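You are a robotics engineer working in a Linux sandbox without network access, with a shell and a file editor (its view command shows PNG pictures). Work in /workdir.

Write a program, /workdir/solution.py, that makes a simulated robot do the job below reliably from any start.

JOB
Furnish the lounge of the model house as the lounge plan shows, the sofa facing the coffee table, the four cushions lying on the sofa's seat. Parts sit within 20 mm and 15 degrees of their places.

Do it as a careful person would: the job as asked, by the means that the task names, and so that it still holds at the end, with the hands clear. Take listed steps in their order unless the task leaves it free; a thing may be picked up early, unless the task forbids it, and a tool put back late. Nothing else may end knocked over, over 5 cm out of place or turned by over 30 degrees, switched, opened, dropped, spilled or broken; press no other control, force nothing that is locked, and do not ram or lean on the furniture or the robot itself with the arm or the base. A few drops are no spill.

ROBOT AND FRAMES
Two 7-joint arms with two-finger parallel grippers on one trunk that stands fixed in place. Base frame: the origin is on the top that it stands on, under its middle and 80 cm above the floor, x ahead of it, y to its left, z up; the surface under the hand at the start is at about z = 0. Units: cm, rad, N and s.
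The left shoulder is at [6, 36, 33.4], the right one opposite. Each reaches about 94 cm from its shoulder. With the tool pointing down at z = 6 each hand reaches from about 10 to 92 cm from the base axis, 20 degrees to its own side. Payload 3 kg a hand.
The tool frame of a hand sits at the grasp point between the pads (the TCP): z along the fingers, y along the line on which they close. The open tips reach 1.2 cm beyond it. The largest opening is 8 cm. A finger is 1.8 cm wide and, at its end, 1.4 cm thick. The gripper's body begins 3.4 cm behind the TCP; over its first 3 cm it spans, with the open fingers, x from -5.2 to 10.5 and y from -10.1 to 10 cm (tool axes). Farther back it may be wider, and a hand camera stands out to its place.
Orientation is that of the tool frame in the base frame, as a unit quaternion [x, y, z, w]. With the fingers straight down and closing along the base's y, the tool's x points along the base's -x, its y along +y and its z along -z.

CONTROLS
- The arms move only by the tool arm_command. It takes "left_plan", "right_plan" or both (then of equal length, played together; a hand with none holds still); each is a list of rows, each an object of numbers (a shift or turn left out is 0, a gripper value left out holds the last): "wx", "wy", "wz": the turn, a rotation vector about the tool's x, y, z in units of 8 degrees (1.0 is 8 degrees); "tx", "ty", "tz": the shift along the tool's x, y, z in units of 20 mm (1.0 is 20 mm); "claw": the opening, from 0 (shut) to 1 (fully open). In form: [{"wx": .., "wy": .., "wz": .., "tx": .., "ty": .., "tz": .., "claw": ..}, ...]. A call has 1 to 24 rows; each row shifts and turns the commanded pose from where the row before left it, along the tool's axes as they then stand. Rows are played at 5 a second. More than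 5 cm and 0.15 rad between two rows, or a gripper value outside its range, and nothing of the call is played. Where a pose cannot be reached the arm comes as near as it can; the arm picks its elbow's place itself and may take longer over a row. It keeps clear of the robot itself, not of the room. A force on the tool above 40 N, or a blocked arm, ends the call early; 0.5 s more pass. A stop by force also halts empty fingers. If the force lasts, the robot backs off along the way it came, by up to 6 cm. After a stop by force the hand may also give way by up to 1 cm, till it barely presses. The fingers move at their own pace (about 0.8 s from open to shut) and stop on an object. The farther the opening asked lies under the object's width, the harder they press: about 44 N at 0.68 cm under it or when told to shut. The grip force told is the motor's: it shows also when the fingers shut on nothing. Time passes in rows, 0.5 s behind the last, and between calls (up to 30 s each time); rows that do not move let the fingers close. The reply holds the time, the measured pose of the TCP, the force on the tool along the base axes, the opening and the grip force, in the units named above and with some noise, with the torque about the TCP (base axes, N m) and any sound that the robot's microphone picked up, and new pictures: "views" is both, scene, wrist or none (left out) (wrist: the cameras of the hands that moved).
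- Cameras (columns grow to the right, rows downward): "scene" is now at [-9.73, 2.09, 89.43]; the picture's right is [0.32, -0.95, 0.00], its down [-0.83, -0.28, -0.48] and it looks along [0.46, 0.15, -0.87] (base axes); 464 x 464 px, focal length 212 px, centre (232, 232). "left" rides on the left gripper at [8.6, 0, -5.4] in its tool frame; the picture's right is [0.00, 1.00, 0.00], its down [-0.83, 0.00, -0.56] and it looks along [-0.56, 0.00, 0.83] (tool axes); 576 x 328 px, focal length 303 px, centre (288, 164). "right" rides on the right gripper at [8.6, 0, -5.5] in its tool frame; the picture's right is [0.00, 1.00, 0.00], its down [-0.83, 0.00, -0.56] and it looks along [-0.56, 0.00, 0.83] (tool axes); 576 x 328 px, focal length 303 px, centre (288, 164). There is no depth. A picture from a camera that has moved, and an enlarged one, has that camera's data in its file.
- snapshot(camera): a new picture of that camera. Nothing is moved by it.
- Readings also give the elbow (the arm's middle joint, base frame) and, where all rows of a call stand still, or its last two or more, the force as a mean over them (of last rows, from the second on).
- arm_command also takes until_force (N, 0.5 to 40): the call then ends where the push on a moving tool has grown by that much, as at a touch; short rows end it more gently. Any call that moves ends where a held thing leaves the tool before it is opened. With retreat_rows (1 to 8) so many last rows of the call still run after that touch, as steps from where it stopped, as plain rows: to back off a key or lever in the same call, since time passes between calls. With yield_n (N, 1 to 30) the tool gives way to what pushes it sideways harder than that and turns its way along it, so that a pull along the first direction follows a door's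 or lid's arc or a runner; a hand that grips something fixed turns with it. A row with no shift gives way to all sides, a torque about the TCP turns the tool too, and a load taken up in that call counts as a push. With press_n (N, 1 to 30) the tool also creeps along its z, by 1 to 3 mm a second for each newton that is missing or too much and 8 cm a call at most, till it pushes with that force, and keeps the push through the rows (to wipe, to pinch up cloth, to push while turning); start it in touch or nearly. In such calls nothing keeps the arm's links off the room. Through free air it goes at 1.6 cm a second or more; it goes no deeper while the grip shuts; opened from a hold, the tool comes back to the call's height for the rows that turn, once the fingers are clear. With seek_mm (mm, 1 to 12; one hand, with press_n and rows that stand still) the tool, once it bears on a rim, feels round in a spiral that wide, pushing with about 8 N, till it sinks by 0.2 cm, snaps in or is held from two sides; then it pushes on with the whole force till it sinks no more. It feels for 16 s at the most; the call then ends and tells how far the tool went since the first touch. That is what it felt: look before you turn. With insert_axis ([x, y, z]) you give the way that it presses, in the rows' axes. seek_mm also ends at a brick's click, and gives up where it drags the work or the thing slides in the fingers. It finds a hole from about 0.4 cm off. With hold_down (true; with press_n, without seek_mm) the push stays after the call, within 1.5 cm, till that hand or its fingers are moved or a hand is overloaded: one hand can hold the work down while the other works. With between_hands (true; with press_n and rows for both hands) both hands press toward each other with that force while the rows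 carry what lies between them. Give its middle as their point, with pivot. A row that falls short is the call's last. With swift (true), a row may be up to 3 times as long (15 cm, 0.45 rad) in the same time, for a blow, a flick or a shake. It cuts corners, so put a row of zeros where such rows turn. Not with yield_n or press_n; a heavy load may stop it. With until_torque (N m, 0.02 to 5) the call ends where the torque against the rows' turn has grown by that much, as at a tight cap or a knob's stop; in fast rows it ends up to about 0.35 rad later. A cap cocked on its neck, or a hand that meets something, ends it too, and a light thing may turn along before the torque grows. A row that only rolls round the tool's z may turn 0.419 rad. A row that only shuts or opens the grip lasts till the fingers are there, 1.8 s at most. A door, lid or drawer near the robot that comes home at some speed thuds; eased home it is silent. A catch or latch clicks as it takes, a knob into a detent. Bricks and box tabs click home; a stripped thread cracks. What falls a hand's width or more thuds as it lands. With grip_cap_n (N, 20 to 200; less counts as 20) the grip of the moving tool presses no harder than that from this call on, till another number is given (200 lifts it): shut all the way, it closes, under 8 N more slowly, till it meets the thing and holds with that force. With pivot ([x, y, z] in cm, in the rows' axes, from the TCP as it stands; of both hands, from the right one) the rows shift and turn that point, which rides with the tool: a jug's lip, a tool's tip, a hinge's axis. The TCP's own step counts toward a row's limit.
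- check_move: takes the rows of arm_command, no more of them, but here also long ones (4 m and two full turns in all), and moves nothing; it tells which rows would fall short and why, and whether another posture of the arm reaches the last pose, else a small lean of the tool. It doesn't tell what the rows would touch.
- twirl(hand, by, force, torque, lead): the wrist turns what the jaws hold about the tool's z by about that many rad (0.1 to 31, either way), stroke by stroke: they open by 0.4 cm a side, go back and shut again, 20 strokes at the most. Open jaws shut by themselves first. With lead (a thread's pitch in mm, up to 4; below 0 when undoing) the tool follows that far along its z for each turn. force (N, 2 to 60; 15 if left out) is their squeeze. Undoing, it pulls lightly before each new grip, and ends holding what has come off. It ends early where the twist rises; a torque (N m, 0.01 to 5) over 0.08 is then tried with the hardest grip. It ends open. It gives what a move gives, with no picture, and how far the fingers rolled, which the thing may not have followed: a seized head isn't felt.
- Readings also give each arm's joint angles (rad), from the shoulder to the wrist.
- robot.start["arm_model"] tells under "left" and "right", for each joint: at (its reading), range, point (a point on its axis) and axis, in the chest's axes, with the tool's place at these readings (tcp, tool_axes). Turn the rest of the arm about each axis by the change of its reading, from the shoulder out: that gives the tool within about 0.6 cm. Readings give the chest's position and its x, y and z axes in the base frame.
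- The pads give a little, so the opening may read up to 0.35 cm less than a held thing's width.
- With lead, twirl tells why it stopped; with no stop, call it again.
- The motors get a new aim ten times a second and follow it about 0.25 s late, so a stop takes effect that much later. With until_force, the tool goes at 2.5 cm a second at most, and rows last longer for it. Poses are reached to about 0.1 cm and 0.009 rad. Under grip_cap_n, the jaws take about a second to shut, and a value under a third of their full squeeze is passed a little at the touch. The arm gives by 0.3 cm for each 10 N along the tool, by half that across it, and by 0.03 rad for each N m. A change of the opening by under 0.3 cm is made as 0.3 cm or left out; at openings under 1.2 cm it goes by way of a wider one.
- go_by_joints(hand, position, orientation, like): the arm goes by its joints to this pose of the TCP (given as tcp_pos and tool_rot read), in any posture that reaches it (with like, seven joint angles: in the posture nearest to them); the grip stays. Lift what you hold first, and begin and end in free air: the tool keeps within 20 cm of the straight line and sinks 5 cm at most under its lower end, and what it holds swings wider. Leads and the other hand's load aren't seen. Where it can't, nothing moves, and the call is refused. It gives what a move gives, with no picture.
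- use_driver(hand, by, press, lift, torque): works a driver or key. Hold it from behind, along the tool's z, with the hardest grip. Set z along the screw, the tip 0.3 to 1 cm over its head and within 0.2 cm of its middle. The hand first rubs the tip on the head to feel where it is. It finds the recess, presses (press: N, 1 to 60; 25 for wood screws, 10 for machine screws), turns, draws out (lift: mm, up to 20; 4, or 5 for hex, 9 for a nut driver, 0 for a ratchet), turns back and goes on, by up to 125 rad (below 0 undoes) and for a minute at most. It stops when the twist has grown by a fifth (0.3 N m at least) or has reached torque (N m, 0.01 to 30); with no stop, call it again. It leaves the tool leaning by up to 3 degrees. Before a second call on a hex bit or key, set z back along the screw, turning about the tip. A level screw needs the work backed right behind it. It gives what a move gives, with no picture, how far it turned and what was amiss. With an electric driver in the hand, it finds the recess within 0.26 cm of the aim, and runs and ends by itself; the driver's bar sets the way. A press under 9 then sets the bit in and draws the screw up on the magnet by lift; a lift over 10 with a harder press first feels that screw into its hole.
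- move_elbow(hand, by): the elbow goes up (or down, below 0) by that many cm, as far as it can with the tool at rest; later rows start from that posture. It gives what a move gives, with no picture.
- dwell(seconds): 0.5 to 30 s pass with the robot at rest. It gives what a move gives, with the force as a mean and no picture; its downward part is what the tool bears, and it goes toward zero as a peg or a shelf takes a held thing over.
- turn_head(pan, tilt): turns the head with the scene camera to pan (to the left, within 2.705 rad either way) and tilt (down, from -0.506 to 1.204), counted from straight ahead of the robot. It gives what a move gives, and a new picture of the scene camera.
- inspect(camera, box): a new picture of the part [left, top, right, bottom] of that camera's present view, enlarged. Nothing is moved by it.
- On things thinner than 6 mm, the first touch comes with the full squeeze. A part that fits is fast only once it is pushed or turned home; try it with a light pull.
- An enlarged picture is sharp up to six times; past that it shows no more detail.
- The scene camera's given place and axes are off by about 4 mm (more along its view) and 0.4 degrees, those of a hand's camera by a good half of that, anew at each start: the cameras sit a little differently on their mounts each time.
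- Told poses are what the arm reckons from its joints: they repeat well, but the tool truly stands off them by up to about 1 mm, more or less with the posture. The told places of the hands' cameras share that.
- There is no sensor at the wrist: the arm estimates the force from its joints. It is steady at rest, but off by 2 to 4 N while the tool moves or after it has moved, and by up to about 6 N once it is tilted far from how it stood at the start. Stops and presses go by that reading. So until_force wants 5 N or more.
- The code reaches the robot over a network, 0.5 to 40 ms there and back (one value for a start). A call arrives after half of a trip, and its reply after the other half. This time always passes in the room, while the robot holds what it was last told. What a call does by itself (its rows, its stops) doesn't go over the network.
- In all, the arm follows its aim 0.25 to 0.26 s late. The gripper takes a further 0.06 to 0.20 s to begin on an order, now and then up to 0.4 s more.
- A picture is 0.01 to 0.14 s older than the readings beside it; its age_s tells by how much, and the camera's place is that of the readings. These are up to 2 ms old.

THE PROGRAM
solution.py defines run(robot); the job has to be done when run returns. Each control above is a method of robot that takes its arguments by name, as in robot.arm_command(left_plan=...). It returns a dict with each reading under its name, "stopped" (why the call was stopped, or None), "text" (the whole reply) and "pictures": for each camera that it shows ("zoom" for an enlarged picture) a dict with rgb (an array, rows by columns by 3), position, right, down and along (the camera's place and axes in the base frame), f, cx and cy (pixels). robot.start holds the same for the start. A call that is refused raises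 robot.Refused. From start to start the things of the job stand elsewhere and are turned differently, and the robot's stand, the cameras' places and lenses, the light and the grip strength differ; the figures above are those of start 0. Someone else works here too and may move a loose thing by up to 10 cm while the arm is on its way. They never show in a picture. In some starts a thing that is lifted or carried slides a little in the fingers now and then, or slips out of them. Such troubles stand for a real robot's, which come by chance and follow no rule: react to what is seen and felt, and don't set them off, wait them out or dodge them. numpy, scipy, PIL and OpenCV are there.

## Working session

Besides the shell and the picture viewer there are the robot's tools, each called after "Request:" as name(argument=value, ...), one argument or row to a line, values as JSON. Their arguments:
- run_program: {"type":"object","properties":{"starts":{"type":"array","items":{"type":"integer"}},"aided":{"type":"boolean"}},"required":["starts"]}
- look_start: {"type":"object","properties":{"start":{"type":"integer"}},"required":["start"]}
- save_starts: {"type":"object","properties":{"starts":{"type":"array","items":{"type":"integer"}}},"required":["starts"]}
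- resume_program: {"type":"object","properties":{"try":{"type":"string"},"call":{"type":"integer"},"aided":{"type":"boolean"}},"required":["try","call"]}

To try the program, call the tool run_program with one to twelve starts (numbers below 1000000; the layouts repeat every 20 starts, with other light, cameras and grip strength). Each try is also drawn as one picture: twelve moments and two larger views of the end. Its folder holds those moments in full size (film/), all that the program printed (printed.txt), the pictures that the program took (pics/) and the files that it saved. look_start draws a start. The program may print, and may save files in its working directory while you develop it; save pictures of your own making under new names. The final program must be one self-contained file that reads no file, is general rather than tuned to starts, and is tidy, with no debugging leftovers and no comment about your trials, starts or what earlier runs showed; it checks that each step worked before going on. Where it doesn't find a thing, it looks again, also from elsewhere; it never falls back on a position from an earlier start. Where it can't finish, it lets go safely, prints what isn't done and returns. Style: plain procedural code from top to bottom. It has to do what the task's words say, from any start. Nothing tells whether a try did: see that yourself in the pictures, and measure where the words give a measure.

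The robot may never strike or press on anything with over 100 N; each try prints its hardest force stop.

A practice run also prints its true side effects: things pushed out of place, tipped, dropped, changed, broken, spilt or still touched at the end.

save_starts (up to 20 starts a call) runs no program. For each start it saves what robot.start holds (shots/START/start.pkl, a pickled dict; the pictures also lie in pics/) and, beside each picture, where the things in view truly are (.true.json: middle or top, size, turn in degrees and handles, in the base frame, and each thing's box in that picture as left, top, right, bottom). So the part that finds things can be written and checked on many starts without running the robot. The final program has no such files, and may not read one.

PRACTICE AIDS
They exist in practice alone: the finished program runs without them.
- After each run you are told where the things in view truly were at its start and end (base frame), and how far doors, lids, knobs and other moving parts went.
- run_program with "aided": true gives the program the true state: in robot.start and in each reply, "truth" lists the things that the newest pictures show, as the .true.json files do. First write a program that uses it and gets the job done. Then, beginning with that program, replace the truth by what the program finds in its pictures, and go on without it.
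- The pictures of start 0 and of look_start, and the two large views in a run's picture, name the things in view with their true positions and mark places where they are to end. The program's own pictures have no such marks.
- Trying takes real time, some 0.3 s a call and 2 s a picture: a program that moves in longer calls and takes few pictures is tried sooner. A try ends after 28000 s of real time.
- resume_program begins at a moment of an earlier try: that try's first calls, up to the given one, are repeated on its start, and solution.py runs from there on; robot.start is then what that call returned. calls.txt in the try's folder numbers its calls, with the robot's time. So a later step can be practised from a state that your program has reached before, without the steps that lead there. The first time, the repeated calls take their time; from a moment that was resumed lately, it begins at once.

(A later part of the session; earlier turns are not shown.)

Request:
run_program(
  starts=[190,193,199,195],
  aided=true,
)

```text
start 190: the program ran to its end; ended at 973 s after 579 calls; force stops 0; side effects: none; picture: runs/047_start190/film.png
truly, at the start (base frame, cm): miniature grey sofa middle [30.0, 48.0, 3.2], turned 0.0 degrees; miniature console table middle [36.4, 6.0, 1.9], turned -98.0 degrees; miniature floor lamp middle [33.6, -3.5, 4.2], turned -12.0 degrees; miniature coffee table middle [39.1, -2.2, 1.1], turned 8.0 degrees; miniature box tree middle [59.7, 36.3, 12.8], turned -90.0 degrees; model house middle [45.0, 46.0, 20.6], turned -90.0 degrees; miniature log middle [58.9, 37.8, 4.7], turned -90.0 degrees; miniature log middle [58.7, 37.0, 4.4], turned -90.0 degrees; miniature log middle [59.0, 38.5, 4.4], turned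 -90.0 degrees; miniature log middle [58.7, 38.4, 3.5], turned -90.0 degrees; miniature log middle [59.0, 36.5, 3.4], turned -90.0 degrees; miniature log middle [58.9, 39.0, 3.4], turned -90.0 degrees; keep box lid middle [65.6, -15.0, 5.9], turned to -0.0 degrees (shut 0.0, open 105.0); miniature armchair middle [48.0, -4.5, 1.8], turned -10.0 degrees; wooden keep box middle [66.0, -15.0, 2.8], turned -90.0 degrees; floor veneer strip middle [52.0, -12.5, 0.1], turned 0.0 degrees
truly, at the end (base frame, cm): miniature grey sofa middle [44.0, 36.1, 3.2], turned -89.0 degrees; miniature cushion middle [37.9, 37.3, 3.7], turned -89.0 degrees; miniature cushion middle [41.8, 37.5, 3.7], turned 1.0 degrees; miniature cushion middle [45.7, 37.4, 3.7], turned 1.0 degrees; miniature cushion middle [49.7, 37.5, 3.7], turned 91.0 degrees; miniature console table middle [44.0, 29.5, 3.1], turned -91.0 degrees; miniature potted palm middle [47.3, 29.5, 6.0], turned -91.0 degrees; miniature floor lamp middle [54.2, 29.2, 5.4], turned -91.0 degrees; miniature coffee table middle [44.0, 44.3, 2.3], turned 90.0 degrees
truly, parts that move: keep box lid turns from 0 (shut) to 105 (open) degrees: -0 at the start, -0 to -0 on the way, -0 at the end; curing box door turns from 0 (shut) to 115 (open) degrees: 0 at the start, 0 to 0 on the way, 0 at the end; miniature lamp switch slides from 0 (shut) to 4 (open) mm: 0 at the start, 0 to 0 on the way, 0 at the end
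The lamp slipped out of the fingers.
The coffee table slipped out of the fingers.
The lounge is furnished as the plan shows.

start 193: the program ran to its end; ended at 4351 s after 3142 calls; force stops 0; side effects: none; picture: runs/047_start193/film.png
truly, at the start (base frame, cm): miniature grey sofa middle [30.0, 28.0, 3.2], turned 0.0 degrees; miniature console table middle [37.1, -14.1, 1.9], turned -99.0 degrees; miniature floor lamp middle [27.5, -17.4, 4.2], turned -121.0 degrees; miniature coffee table middle [40.2, -24.2, 1.1], turned -92.0 degrees; miniature box tree middle [59.7, 16.3, 12.8], turned -90.0 degrees; keep box lid middle [65.6, -35.0, 5.9], turned to -0.0 degrees (shut 0.0, open 105.0); model house middle [45.0, 26.0, 20.6], turned -90.0 degrees; miniature log middle [58.9, 17.8, 4.7], turned -90.0 degrees; miniature log middle [58.7, 17.0, 4.4], turned -90.0 degrees; miniature armchair middle [48.0, -24.5, 1.8], turned -10.0 degrees; miniature log middle [59.0, 18.5, 4.4], turned -90.0 degrees; miniature log middle [58.7, 18.4, 3.5], turned -90.0 degrees; miniature log middle [59.0, 16.5, 3.4], turned -90.0 degrees; floor veneer strip middle [51.2, -31.4, 0.1], turned -3.0 degrees; miniature log middle [58.9, 19.0, 3.4], turned -90.0 degrees; floor veneer strip middle [52.0, -35.7, 0.1], turned 2.0 degrees
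truly, at the end (base frame, cm): miniature grey sofa middle [44.2, 15.7, 3.2], turned -91.0 degrees; miniature cushion middle [50.5, 17.1, 3.7], turned 89.0 degrees; miniature cushion middle [42.0, 17.1, 3.7], turned 91.0 degrees; miniature cushion middle [46.1, 17.1, 3.7], turned 89.0 degrees; miniature cushion middle [38.3, 17.2, 3.7], turned -1.0 degrees; miniature console table middle [44.0, 9.7, 3.1], turned -90.0 degrees; miniature potted palm middle [47.6, 10.0, 6.0], turned -91.0 degrees; miniature floor lamp middle [54.3, 9.1, 5.4], turned -90.0 degrees; miniature coffee table middle [43.4, 7.8, 2.3], turned 95.0 degrees
truly, parts that move: keep box lid turns from 0 (shut) to 105 (open) degrees: -0 at the start, -0 to -0 on the way, -0 at the end; engraver hood turns from 0 (shut) to 135 (open) degrees: -0 at the start, -0 to -0 on the way, -0 at the end; right work clamp turns from 0 (shut) to 90 (open) degrees: 90 at the start, 90 to 90 on the way, 90 at the end; curing box door turns from 0 (shut) to 115 (open) degrees: 0 at the start, 0 to 0 on the way, 0 at the end; miniature lamp switch slides from 0 (shut) to 4 (open) mm: 0 at the start, 0 to 0 on the way, 0 at the end; engraver emergency stop slides from 0 (shut) to 6 (open) mm: 0 at the start, 0 to 0 on the way, 0 at the end
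The lamp slipped out of the fingers.
The sofa slipped out of the fingers.
The coffee table slipped out of the fingers.
The fingers didn't get hold of the back grey cushion.
Not done: coffee table

start 199: the program ran to its end; ended at 1093 s after 681 calls; force stops 0; side effects: none; picture: runs/047_start199/film.png
truly, at the start (base frame, cm): miniature grey sofa middle [30.0, 63.0, 3.2], turned 0.0 degrees; miniature cushion middle [48.5, 4.3, 0.5], turned 136.0 degrees; miniature console table middle [32.6, 18.2, 1.9], turned -109.0 degrees; miniature floor lamp middle [32.2, 0.7, 4.2], turned -175.0 degrees; miniature coffee table middle [40.8, 8.0, 1.1], turned 12.0 degrees; miniature box tree middle [59.7, 51.3, 12.8], turned -90.0 degrees; model house middle [45.0, 61.0, 20.6], turned -90.0 degrees; keep box lid middle [65.6, 0.0, 5.9], turned to -0.0 degrees (shut 0.0, open 105.0); miniature dining chair middle [39.0, 75.8, 3.5], turned -90.0 degrees; miniature log middle [58.9, 52.8, 4.7], turned -90.0 degrees; miniature dining chair middle [42.4, 76.0, 3.5], turned -90.0 degrees; miniature log middle [58.7, 52.0, 4.4], turned -90.0 degrees; miniature log middle [59.0, 53.5, 4.4], turned -90.0 degrees; miniature log middle [58.7, 53.4, 3.5], turned -90.0 degrees; miniature dining chair middle [45.9, 75.9, 3.5], turned -90.0 degrees; miniature armchair middle [48.0, 10.5, 1.8], turned -10.0 degrees
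truly, at the end (base frame, cm): miniature grey sofa middle [44.0, 50.8, 3.2], turned -90.0 degrees; miniature cushion middle [38.0, 52.0, 3.7], turned -89.0 degrees; miniature cushion middle [45.9, 52.0, 3.7], turned 90.0 degrees; miniature cushion middle [41.9, 52.0, 3.7], turned 89.0 degrees; miniature cushion middle [49.6, 52.2, 3.7], turned 90.0 degrees; miniature console table middle [44.0, 44.4, 3.1], turned -89.0 degrees; miniature potted palm middle [47.5, 44.7, 6.0], turned -89.0 degrees; miniature floor lamp middle [54.2, 44.2, 5.4], turned -93.0 degrees; miniature coffee table middle [44.0, 59.1, 2.3], turned 90.0 degrees
truly, parts that move: keep box lid turns from 0 (shut) to 105 (open) degrees: -0 at the start, -0 to -0 on the way, -0 at the end; miniature lamp switch slides from 0 (shut) to 4 (open) mm: 0 at the start, 0 to 0 on the way, 0 at the end; curing box door turns from 0 (shut) to 115 (open) degrees: 0 at the start, 0 to 0 on the way, 0 at the end
The lamp slipped out of the fingers.
The sofa slipped out of the fingers.
The fingers didn't get hold of the back blue cushion.
The fingers didn't get hold of the front grey cushion.
The fingers didn't get hold of the front grey cushion.
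The coffee table slipped out of the fingers.
The lounge is furnished as the plan shows.

start 195: the program ran to its end; ended at 1079 s after 659 calls; force stops 0; side effects: none; picture: runs/047_start195/film.png
truly, at the start (base frame, cm): miniature grey sofa middle [30.0, 28.0, 3.2], turned 0.0 degrees; miniature console table middle [32.7, -15.8, 1.9], turned -89.0 degrees; miniature floor lamp middle [45.7, -31.7, 4.2], turned 35.0 degrees; miniature coffee table middle [38.9, -21.8, 1.1], turned -91.0 degrees; miniature box tree middle [59.7, 16.3, 12.8], turned -90.0 degrees; miniature log middle [58.9, 17.8, 4.7], turned -90.0 degrees; miniature log middle [58.7, 17.0, 4.4], turned -90.0 degrees; miniature log middle [59.0, 18.5, 4.4], turned -90.0 degrees; miniature log middle [58.7, 18.4, 3.5], turned -90.0 degrees; model house middle [45.0, 26.0, 20.6], turned -90.0 degrees; resin armchair print middle [48.5, -46.1, 2.2], turned 0.0 degrees; keep box lid middle [65.6, -35.0, 5.9], turned to -0.0 degrees (shut 0.0, open 105.0); soft dusting brush middle [37.5, -39.6, 0.5], turned -1.0 degrees; floor veneer strip middle [52.0, -35.7, 0.1], turned 2.0 degrees; miniature armchair middle [48.0, -24.5, 1.8], turned -10.0 degrees; floor veneer strip middle [52.0, -32.5, 0.1], turned 0.0 degrees
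truly, at the end (base frame, cm): miniature grey sofa middle [43.9, 15.9, 3.2], turned -90.0 degrees; miniature cushion middle [38.1, 17.3, 3.7], turned 90.0 degrees; miniature cushion middle [42.0, 17.4, 3.7], turned -180.0 degrees; miniature cushion middle [45.7, 17.3, 3.7], turned 0.0 degrees; miniature cushion middle [49.6, 17.4, 3.7], turned 0.0 degrees; miniature console table middle [44.1, 9.5, 3.1], turned -90.0 degrees; miniature potted palm middle [47.6, 9.6, 6.0], turned -94.0 degrees; miniature floor lamp middle [43.4, -9.2, 1.9], turned 157.0 degrees; miniature coffee table middle [44.0, 24.2, 2.3], turned -90.0 degrees
truly, parts that move: keep box lid turns from 0 (shut) to 105 (open) degrees: -0 at the start, -0 to -0 on the way, -0 at the end; curing box door turns from 0 (shut) to 115 (open) degrees: 0 at the start, 0 to 0 on the way, 0 at the end; engraver hood turns from 0 (shut) to 135 (open) degrees: -0 at the start, -0 to -0 on the way, -0 at the end; right work clamp turns from 0 (shut) to 90 (open) degrees: 90 at the start, 90 to 90 on the way, 90 at the end; miniature lamp switch slides from 0 (shut) to 4 (open) mm: -0 at the start, -0 to -0 on the way, -0 at the end
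The lamp slipped out of the fingers.
The sofa slipped out of the fingers.
The coffee table slipped out of the fingers.
Not done: lamp
```

```bash
cd /workdir && ls && ls dev && wc -l src/*.py && cp -r src dev/src_v14
```

```text
__pycache__
dev
pics
runs
shots
show_true.py
solution.py
src
start0
v
arm.py
arm2.py
arm3.py
ba.pkl
ba.py
brief.sh
build.sh
cmap.py
col2.py
col3.pkl
col3.py
cols.py
crops.py
debug.py
e1.py
ed.py
ends.py
exp_palm.py
exp_palm2.py
fc.pkl
final.py
fitbody.py
h.pkl
h.py
h2.py
h3.py
hand.py
handpic.py
inject.py
inject2.py
jumps.py
lib0.py
lib1.py
mont.py
p.py
palmfit.py
plan.py
plantest.py
replan.py
seed.py
seed2.py
seq.py
short.sh
show.py
sofaroute.py
src_v1
src_v10
src_v11
src_v12
src_v13
src_v2
src_v3
src_v4
src_v5
src_v6
src_v7
src_v8
src_v9
story.sh
sweep.py
t1.py
t2.py
t3.py
t4.py
t5.py
t6.py
tilt.py
topple.py
trace.py
u.py
up.py
vase.py
vase2.py
vase3.py
yawbias.py
   94 src/a_base.py
  185 src/b_models.py
  170 src/c_see.py
   69 src/d_map.py
  175 src/e_move.py
  194 src/f_look.py
  351 src/g_work.py
 1238 total
```

```bash
cd /workdir && cat src/a_base.py src/b_models.py
```

```text
"""Furnishes the lounge of the model house as the lounge plan shows.

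Lengths are in cm and angles in degrees. A pose is a 4 x 4 matrix in the robot's base frame.
"""
from types import SimpleNamespace

import cv2
import numpy as np
from scipy.ndimage import maximum_filter1d
from scipy.spatial import cKDTree
from scipy.spatial.transform import Rotation


# ---------------------------------------------------------------- geometry

def pose(position=(0, 0, 0), yaw=0.0, pitch=0.0, roll=0.0):
    """Poses from positions and angles; all arguments broadcast."""
    position = np.asarray(position, float)
    yaw, pitch, roll, _ = np.broadcast_arrays(yaw, pitch, roll, position[..., 0])
    angles = np.radians(np.stack([yaw, pitch, roll], -1).reshape(-1, 3))
    result = np.tile(np.eye(4), yaw.shape + (1, 1))
    result[..., :3, :3] = Rotation.from_euler("ZYX", angles).as_matrix().reshape(yaw.shape + (3, 3))
    result[..., :3, 3] = position
    return result


def place(poses, points):
    """The points of a body at each of its poses."""
    return np.asarray(points, float) @ np.swapaxes(poses[..., :3, :3], -1, -2) + poses[..., None, :3, 3]


def raised(poses, height):
    return pose(np.multiply.outer(height, (0, 0, 1))) @ poses


def wrap(angle, period=360):
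    return (angle + period / 2) % period - period / 2


def yaw_of(poses):
    return np.degrees(np.arctan2(-poses[..., 0, 1], poses[..., 1, 1]))


def lean_of(poses):
    """The angle between a pose's z axis and straight up."""
    return np.degrees(np.arccos(np.clip(poses[..., 2, 2], -1, 1)))


def fallen(poses):
    return lean_of(poses) > 25


def distance(a, b):
    return np.linalg.norm(a[..., :3, 3] - b[..., :3, 3], axis=-1)


def angle_between(a, b):
    return np.degrees(np.arccos(np.clip(((a[..., :3, :3] * b[..., :3, :3]).sum((-1, -2)) - 1) / 2, -1, 1)))


def ramp(value, low, high):
    """0 at low, 1 at high, straight between."""
    return np.clip((value - low) / (high - low), 0, 1)


def grid(*axes):
    return np.stack(np.meshgrid(*axes, indexing="ij"), -1).reshape(-1, len(axes)).astype(float)


def corners(box):
    """Boxes are given as (x0, x1, y0, y1, z0, z1)."""
    return grid(*np.reshape(box, (3, 2)))


def fill(boxes, spacing):
    return np.vstack([grid(*[np.linspace(low, high, int(np.ceil((high - low) / spacing)) + 1)
                             for low, high in np.reshape(box, (3, 2))]) for box in boxes])


def edges(chain, count):
    """Samples (point, direction) along a chain of straight edges, count to each."""
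    chain, share = np.array(chain, float), (np.arange(count)[:, None] + 0.5) / count
    return np.vstack([np.hstack([a + share * (b - a), np.tile((b - a) / np.linalg.norm(b - a), (count, 1))])
                      for a, b in zip(chain, chain[1:])])


def rectangle(x0, x1, y0, y1, z, count):
    return edges([(x0, y0, z), (x1, y0, z), (x1, y1, z), (x0, y1, z), (x0, y0, z)], count)


def circle(radius, z, count):
    angle = np.linspace(0, 2 * np.pi, count, endpoint=False)
    cos, sin = np.cos(angle), np.sin(angle)
    return np.stack([radius * cos, radius * sin, np.full(count, z), -sin, cos, np.zeros(count)], 1)


# ---------------------------------------------------------------- the shapes of the hand, the house and the parts
# A model is what a camera sees of a thing: a list of features (colour class or None for edges, weight, samples).
# Solids are the boxes that it fills. A thing's frame lies under its middle, with x along a part's length.

def finger_model():
    lines = np.vstack([edges([(0.9, 4.05, 0.93), (0.9, 4.85, 0.93)], 8),
                       edges([(0.9, 4.95, 0.8), (0.9, 4.95, -0.5)], 8),
                       edges([(0.9, 4.8, -0.62), (0.9, 4.3, -1.14)], 4),
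                       edges([(0.9, 5.45, 0.8), (0.9, 5.45, -0.5)], 4)])
    pad = fill([(0.9, 0.9, 3.9, 4.7, -0.5, 0.7)], 0.4)
    return [("dark", 0.3, np.vstack([pad, pad * [1, -1, 1]])),
            (None, 0.7, np.vstack([lines, lines * [1, -1, 1, 1, -1, 1]]))]


def finger_solids(opening):
    return [(-half, half, *sorted((side * opening / 2, side * (opening / 2 + thick))), back, front)
            for side in (1, -1)
            for half, thick, back, front in ((0.9, 1.4, -0.7, 1.2), (1.1, 2.0, -1.7, -0.7), (1.3, 2.7, -3.4, -1.7))]


def house_model():
    return [("wood", 0.3, fill([(-19.3, -19.3, -35, 10, 1.2, 1.2), (-19, 4, -35.3, -35.3, 1.2, 1.2)], 2)),
            ("not wood", 0.15, fill([(-22.5, -22.5, -35, 10, 0, 0)], 2)),
            ("grey", 0.15, fill([(-15.2, -11.7, -30.8, -25.9, 9.1, 9.1)], 1.2)),
            (None, 0.4, edges([(-20, 10, 1.2), (-20, -36, 1.2), (10, -36, 1.2)], 24)),
            (None, 0.15, rectangle(-15.74, -11.15, -31.3, -25.4, 9.1, 6))]


def sofa_model():
    arms = [np.vstack([edges([(x, 2.6, 3.7), (x, -2.2, 3.7)], 5) for x in (9.65 * side, 9.25 * side)])
            for side in (1, -1)]
    seams = np.vstack([edges([(0, 2.6, 2.1), (0, -1.2, 2.1)], 8), edges([(0, -1.7, 3.75), (0, -2.8, 3.75)], 3)])
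    back = np.vstack([edges([(-8, y, 3.7), (8, y, 3.7)], 8) for y in (-1.6, -2.3, -2.85)])
    return [("grey", 0.3, fill([(-9, 9, -2.3, 2.3, 3, 3)], 2.3)), (None, 0.15, arms[0]), (None, 0.15, arms[1]),
            (None, 0.12, seams), (None, 0.2, back), (None, 0.08, edges([(-8, 2.8, 2), (8, 2.8, 2)], 8))]


def top_model(colour, weight, x, y, z):
    """A level rectangle of one colour, reaching x and y to either side."""
    return [(colour, weight, grid(np.linspace(0.3 - x, x - 0.3, 5), np.linspace(0.3 - y, y - 0.3, 3), [z]))] + [
        (None, 0.2, side) for side in np.split(rectangle(-x, x, -y, y, z, 9), 4)]


def fallen_console_model(*underside):
    rim = edges([(-6, 1.1, 3.35), (6, 1.1, 3.35)], 16)
    return [*(underside or [("dark", 0.08, rim), (None, 0.3, rim)])] + [
        (None, 0.3, edges([(x, 1.1, 3.2), (x, 1.1, 0.1), (x, -1.1, 0.1), (x, -1.1, 2)], 6)) for x in (-6.1, 6.1)]


def edgewise_cushion_model():
    lens = [(0, -1, 0.4), (0, -0.6, 0.68), (0, 0, 0.79), (0, 0.6, 0.68), (0, 1, 0.4)]
    return [("grey", 0.3, fill([(0, 0, -0.6, 0.6, 0.3, 0.5)], 0.3)), (None, 0.2, edges(lens, 3)),
            (None, 0.2, edges(np.multiply(lens, (1, 1, -1)) + (0, 0, 0.8), 3)),
            ("not grey", 0.15, grid([0], (-0.8, 0, 0.8), (-0.4, 1.2))),
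            ("not grey", 0.15, grid([0], (-1.4, 1.4), (0.3, 0.5)))]


def lamp_model():
    return [("dark", 0.2, np.vstack([circle(0.75, 0.5, 10), circle(0.35, 0.5, 5)])),
            ("not dark", 0.1, circle(1.8, 0, 12)),
            ("white", 0.04, fill([(-1.33, -1.17, 0.17, 0.33, 0.45, 0.45)], 0.2)),
            (None, 0.03, rectangle(-1.42, -1.05, 0.06, 0.44, 0.5, 2)),
            (None, 0.25, circle(1.05, 0.42, 20)), (None, 0.25, circle(0.77, 8.33, 16)),
            (None, 0.13, circle(1.1, 6.4, 16))]


def fallen_lamp_model():
    return [("dark", 0.15, grid([-0.3], np.linspace(-0.8, 0.8, 5), [0.25])),
            ("not dark", 0.15, grid([0], (-0.6, 0.6), np.linspace(1.5, 5.5, 5))),
            ("not dark", 0.08, grid([0], (-1.6, 1.6), [0.25])),
            ("pale", 0.15, grid([-0.6], (-0.5, 0, 0.5), (6.8, 7.4, 8))),
            (None, 0.2, edges([(0, 0, 1), (0, 0, 6)], 15)),
            (None, 0.12, np.vstack([circle(1.05, z, 16)[5:12] for z in (0, 0.48)])),
            (None, 0.1, np.vstack([edges([(0, 1.1 * side, 6.4), (0, 0.77 * side, 8.33)], 6) for side in (1, -1)])),
            (None, 0.1, np.vstack([circle(1.1, 6.4, 16)[5:12], circle(0.77, 8.33, 16)[5:12]]))]


def palm_model():
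    blade = np.vstack([circle(0.3, 0, 8), circle(0.12, 0, 3)])[:, [2, 0, 1]]
    stems = ((-3, 0.3, 1.62, 10), (69, 0.7, 1.37, 45), (143, 0.5, 1.52, 30), (217, 0.62, 1.6, 40),
             (283, 0.66, 1.53, 43))
    leaves = [place(pose(yaw=turn) @ pose((out, 0, z), pitch=lean), blade) for turn, out, z, lean in stems]
    return [("leaf", 0.55, np.vstack(leaves)), ("not leaf", 0.3, circle(1.6, 1.5, 12)),
            ("dark", 0.07, circle(0.2, 0.55, 6)), (None, 0.08, circle(0.4, 0.6, 12))]


def fallen_palm_model():
    sides = np.vstack([edges([(0, 0.33 * side, 0), (0, 0.42 * side, 0.6)], 4) for side in (1, -1)])
    return [("leaf", 0.4, grid([0], (-0.55, 0, 0.55), (1.25, 1.5, 1.75))),
            ("not leaf", 0.2, circle(1.5, 0, 12)[:, [2, 0, 1]] + (0, 0, 1.4)),
            ("grey", 0.25, grid([-0.25], (-0.18, 0, 0.18), (0.15, 0.4))),
            (None, 0.15, np.vstack([sides, circle(0.33, 0, 12)[4:9]]))]


def rest(model, height=0.0, pitch=0, roll=0, doubt=(0, 0, 0)):
    """A way for a part to stand or lie, and by how much its height, pitch and roll may differ from that."""
    return SimpleNamespace(model=model, pose=pose((0, 0, height), 0, pitch, roll), doubt=doubt)


DOWN = pose(pitch=180)
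HAND = [(-2.3, 2.3, -10.3, 10.3, -11, -3.4), (-5.4, -2, -2, 2, -9, -4.3), (2, 11, -2.3, 2.3, -11, -4.8),
        (-5.5, 5.5, -5.5, 5.5, -26, -11)]
HAND_POINTS = np.vstack([fill(HAND[:3], 5)] + [circle(5.5, z, 8)[:, :3] for z in (-12, -20, -28)])
HAND_UNDERSIDE = fill([face for x0, x1, y0, y1, z0, z1 in HAND
                       for face in ((x0, x1, y0, y1, z1, z1), (x0, x0, y0, y1, z0, z1), (x1, x1, y0, y1, z0, z1))], 1.2)
PICK_GAP, RELEASE_GAP, LEG_SPAN = 0.9, 0.55, 0.6
BLUE_TINT = 0.085
SIDE = {"left": 1, "right": -1}
SHOULDER, UPPER_ARM, FOREARM = np.array([6, 36, 33.4]), 32.7, 39.3
PARKED_JOINTS = [-0.35, -0.54, -0.28, 1.87, -0.15, 1.78, -0.09]

FLOOR = 1.2
HOUSE_SOLIDS = [(-20, 20, -36, 36, 0, FLOOR),
                (9.95, 17, -6.7, 0.1, 0, 2.9), (10.33, 17, -14.1, 7.35, 0, 2.9),  # hearth
                (11.2, 17, -6.5, -0.2, 0, 7), (12.5, 18.5, -12.2, 5.5, 0, 13.5),  # mantle, fireplace
                (12.5, 18.3, -6.4, -0.26, 0, 41.2),  # chimney
                (16.1, 17.1, -34, 34, 0, 7), (6, 17, -34.5, -33, 0, 7), (6, 17, 33, 34.5, 0, 7),  # walls
                (13.4, 18.5, -33.5, -26.9, 0, 19.5), (13.4, 18.5, 24, 33.5, 0, 19.5),  # back pillars
                (-15.74, -11.15, -31.3, -25.4, 0, 9.1),  # front pillar
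                (-10, 5.6, 13, 24, 0, 5.7),  # dining set
                (-15, 60, -150, -80, 0, 30), (-25, 60, 50, 150, 0, 42), (27, 60, -80, 50, 0, 42)]  # the workshop

# The kinds of part.
#   rests: the ways it stands or lies, upright first           least: the score that a close look must reach
#   key: the point that the camera aims at                     symmetry: how many turns about z look alike
#   grip: the height of the grasp point                        spare: how much higher it may be if a finger touches
#   turns, offsets, pitch: the grasps allowed                  force: the limit of the grip in N
#   width: across the grasp                                    span: its width when taken askew, if it can be
# The palm is taken across its narrow side, where its leaves don't tip it.
ROUND = range(0, 360, 15)
SOFA = SimpleNamespace(
    rests=[rest(sofa_model())], least=0.68, key=(0, 0, 3), symmetry=1, radius=10.1,
    solids=[(-9.7, 9.7, -2.9, 2.9, 0, 2.1), (-9.7, 9.7, -2.9, -1.6, 0, 3.9),
            (-9.7, -8.3, -2.9, 2.9, 0, 3.9), (8.3, 9.7, -2.9, 2.9, 0, 3.9)],
    grip=1.9, spare=0.8, turns=(0, 180), offsets=(0, -2, 2, -4, 4), pitch=24,
    force=40, width=5.8, span=None)
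COFFEE_TABLE = SimpleNamespace(
    rests=[rest(top_model("wood", 0.1, 3.4, 1.9, 2.1)),
           rest(top_model("wood", 0.1, 3.4, 1.9, 2.1), 1.7, pitch=33, doubt=(0.2, 4, 2))],
    least=0.6, key=(0, 0, 2.1), symmetry=2, radius=3.9,
    solids=[(-3.4, 3.4, -1.9, 1.9, 0, 2.1)],
    grip=2.0, spare=0.8, turns=(0, 180), offsets=(0, -1, 1, -2, 2), pitch=24,
    force=30, width=3.8, span=6.8)
CONSOLE = SimpleNamespace(
    rests=[rest(top_model("wood", 0.1, 6.2, 1.2, 3.7)), rest(fallen_console_model(), 1.2, roll=90, doubt=(0.1, 1, 7)),
           rest(fallen_console_model(), 0.9, roll=50, doubt=(0.1, 1, 7)),
           rest(fallen_console_model(*top_model("dark", 0.2, 6.2, 1.2, 3.45)), 3.7, roll=180)],
    least=0.58, key=(0, 0, 3.7), symmetry=2, radius=6.3,
    solids=[(-6.2, 6.2, -1.2, 1.2, 0, 3.7)],
    grip=3.6, spare=0.8, turns=(0, 180), offsets=(0, -1, 1, -2, 2, -3.5, 3.5, -4.8, 4.8), pitch=36,
    force=30, width=2.4, span=None)
CUSHION = SimpleNamespace(
    rests=[rest(top_model("grey", 0.3, 1, 1, 0.42)), rest(edgewise_cushion_model(), 1.05, pitch=90)],
    least=0.58, key=(0, 0, 0.6), symmetry=4, radius=1.4,
    solids=[(-1.05, 1.05, -1.05, 1.05, 0, 0.8)],
    grip=1.23, spare=0.3, turns=(0, 90, 180, 270), offsets=(0, -0.5, 0.5), pitch=48,
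    force=20, width=2.0, span=2.6)
LAMP = SimpleNamespace(
    rests=[rest(lamp_model(), doubt=(0, 1.5, 1.5)), rest(fallen_lamp_model(), 1.1, pitch=90, doubt=(0, 1.5, 0))],
    least=0.55, key=(0, 0, 3.5), symmetry=1, radius=1.1,
    solids=[(-1.45, 1.05, -1.05, 1.05, 0, 0.5), (-0.2, 0.2, -0.2, 0.2, 0, 7), (-1.1, 1.1, -1.1, 1.1, 6.3, 8.35)],
    grip=7.2, spare=1.2, turns=ROUND, offsets=(0,), pitch=84,
    force=20, width=2.15, span=None)
PALM = SimpleNamespace(
    rests=[rest(palm_model()), rest(fallen_palm_model(), 0.36, pitch=75)],
    least=0.58, key=(0, 0, 1.5), symmetry=1, radius=1.0,
    solids=[(-0.45, 0.45, -0.45, 0.45, 0, 1), (-0.9, 0.6, -1.05, 1.05, 1, 2.1)],
    grip=1.35, spare=0.8, turns=(38, 50, 62, 74, 218, 230, 242, 254), offsets=(0,), pitch=84,
    force=20, width=2.0, span=2.0)

# The lounge plan in the house's frame, in the order of work: name, kind, spot, the part that it stands on or against,
# and how far toward the coffee table it is shifted, counted from that part, to leave room for a finger.
PLAN = [("lamp", LAMP, (9.25, -16.8, FLOOR), None, 0),
        ("sofa", SOFA, (-1.0, -10.5, FLOOR), None, 0.3),
        ("back blue cushion", CUSHION, (4.8, -9.78, FLOOR + 2.1), "sofa", 0.7),
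        ("back grey cushion", CUSHION, (1.0, -9.78, FLOOR + 2.1), "sofa", 0.7),
        ("front grey cushion", CUSHION, (-3.0, -9.78, FLOOR + 2.1), "sofa", 0.7),
        ("front blue cushion", CUSHION, (-6.8, -9.78, FLOOR + 2.1), "sofa", 0.7),
        ("coffee table", COFFEE_TABLE, (-1.0, -1.8, FLOOR), None, 0),
        ("console", CONSOLE, (-1.0, -15.55, FLOOR), "sofa", -1.2),
        ("palm", PALM, (2.5, -15.6, FLOOR + 3.7), "console", 0.05)]

state = SimpleNamespace()
```

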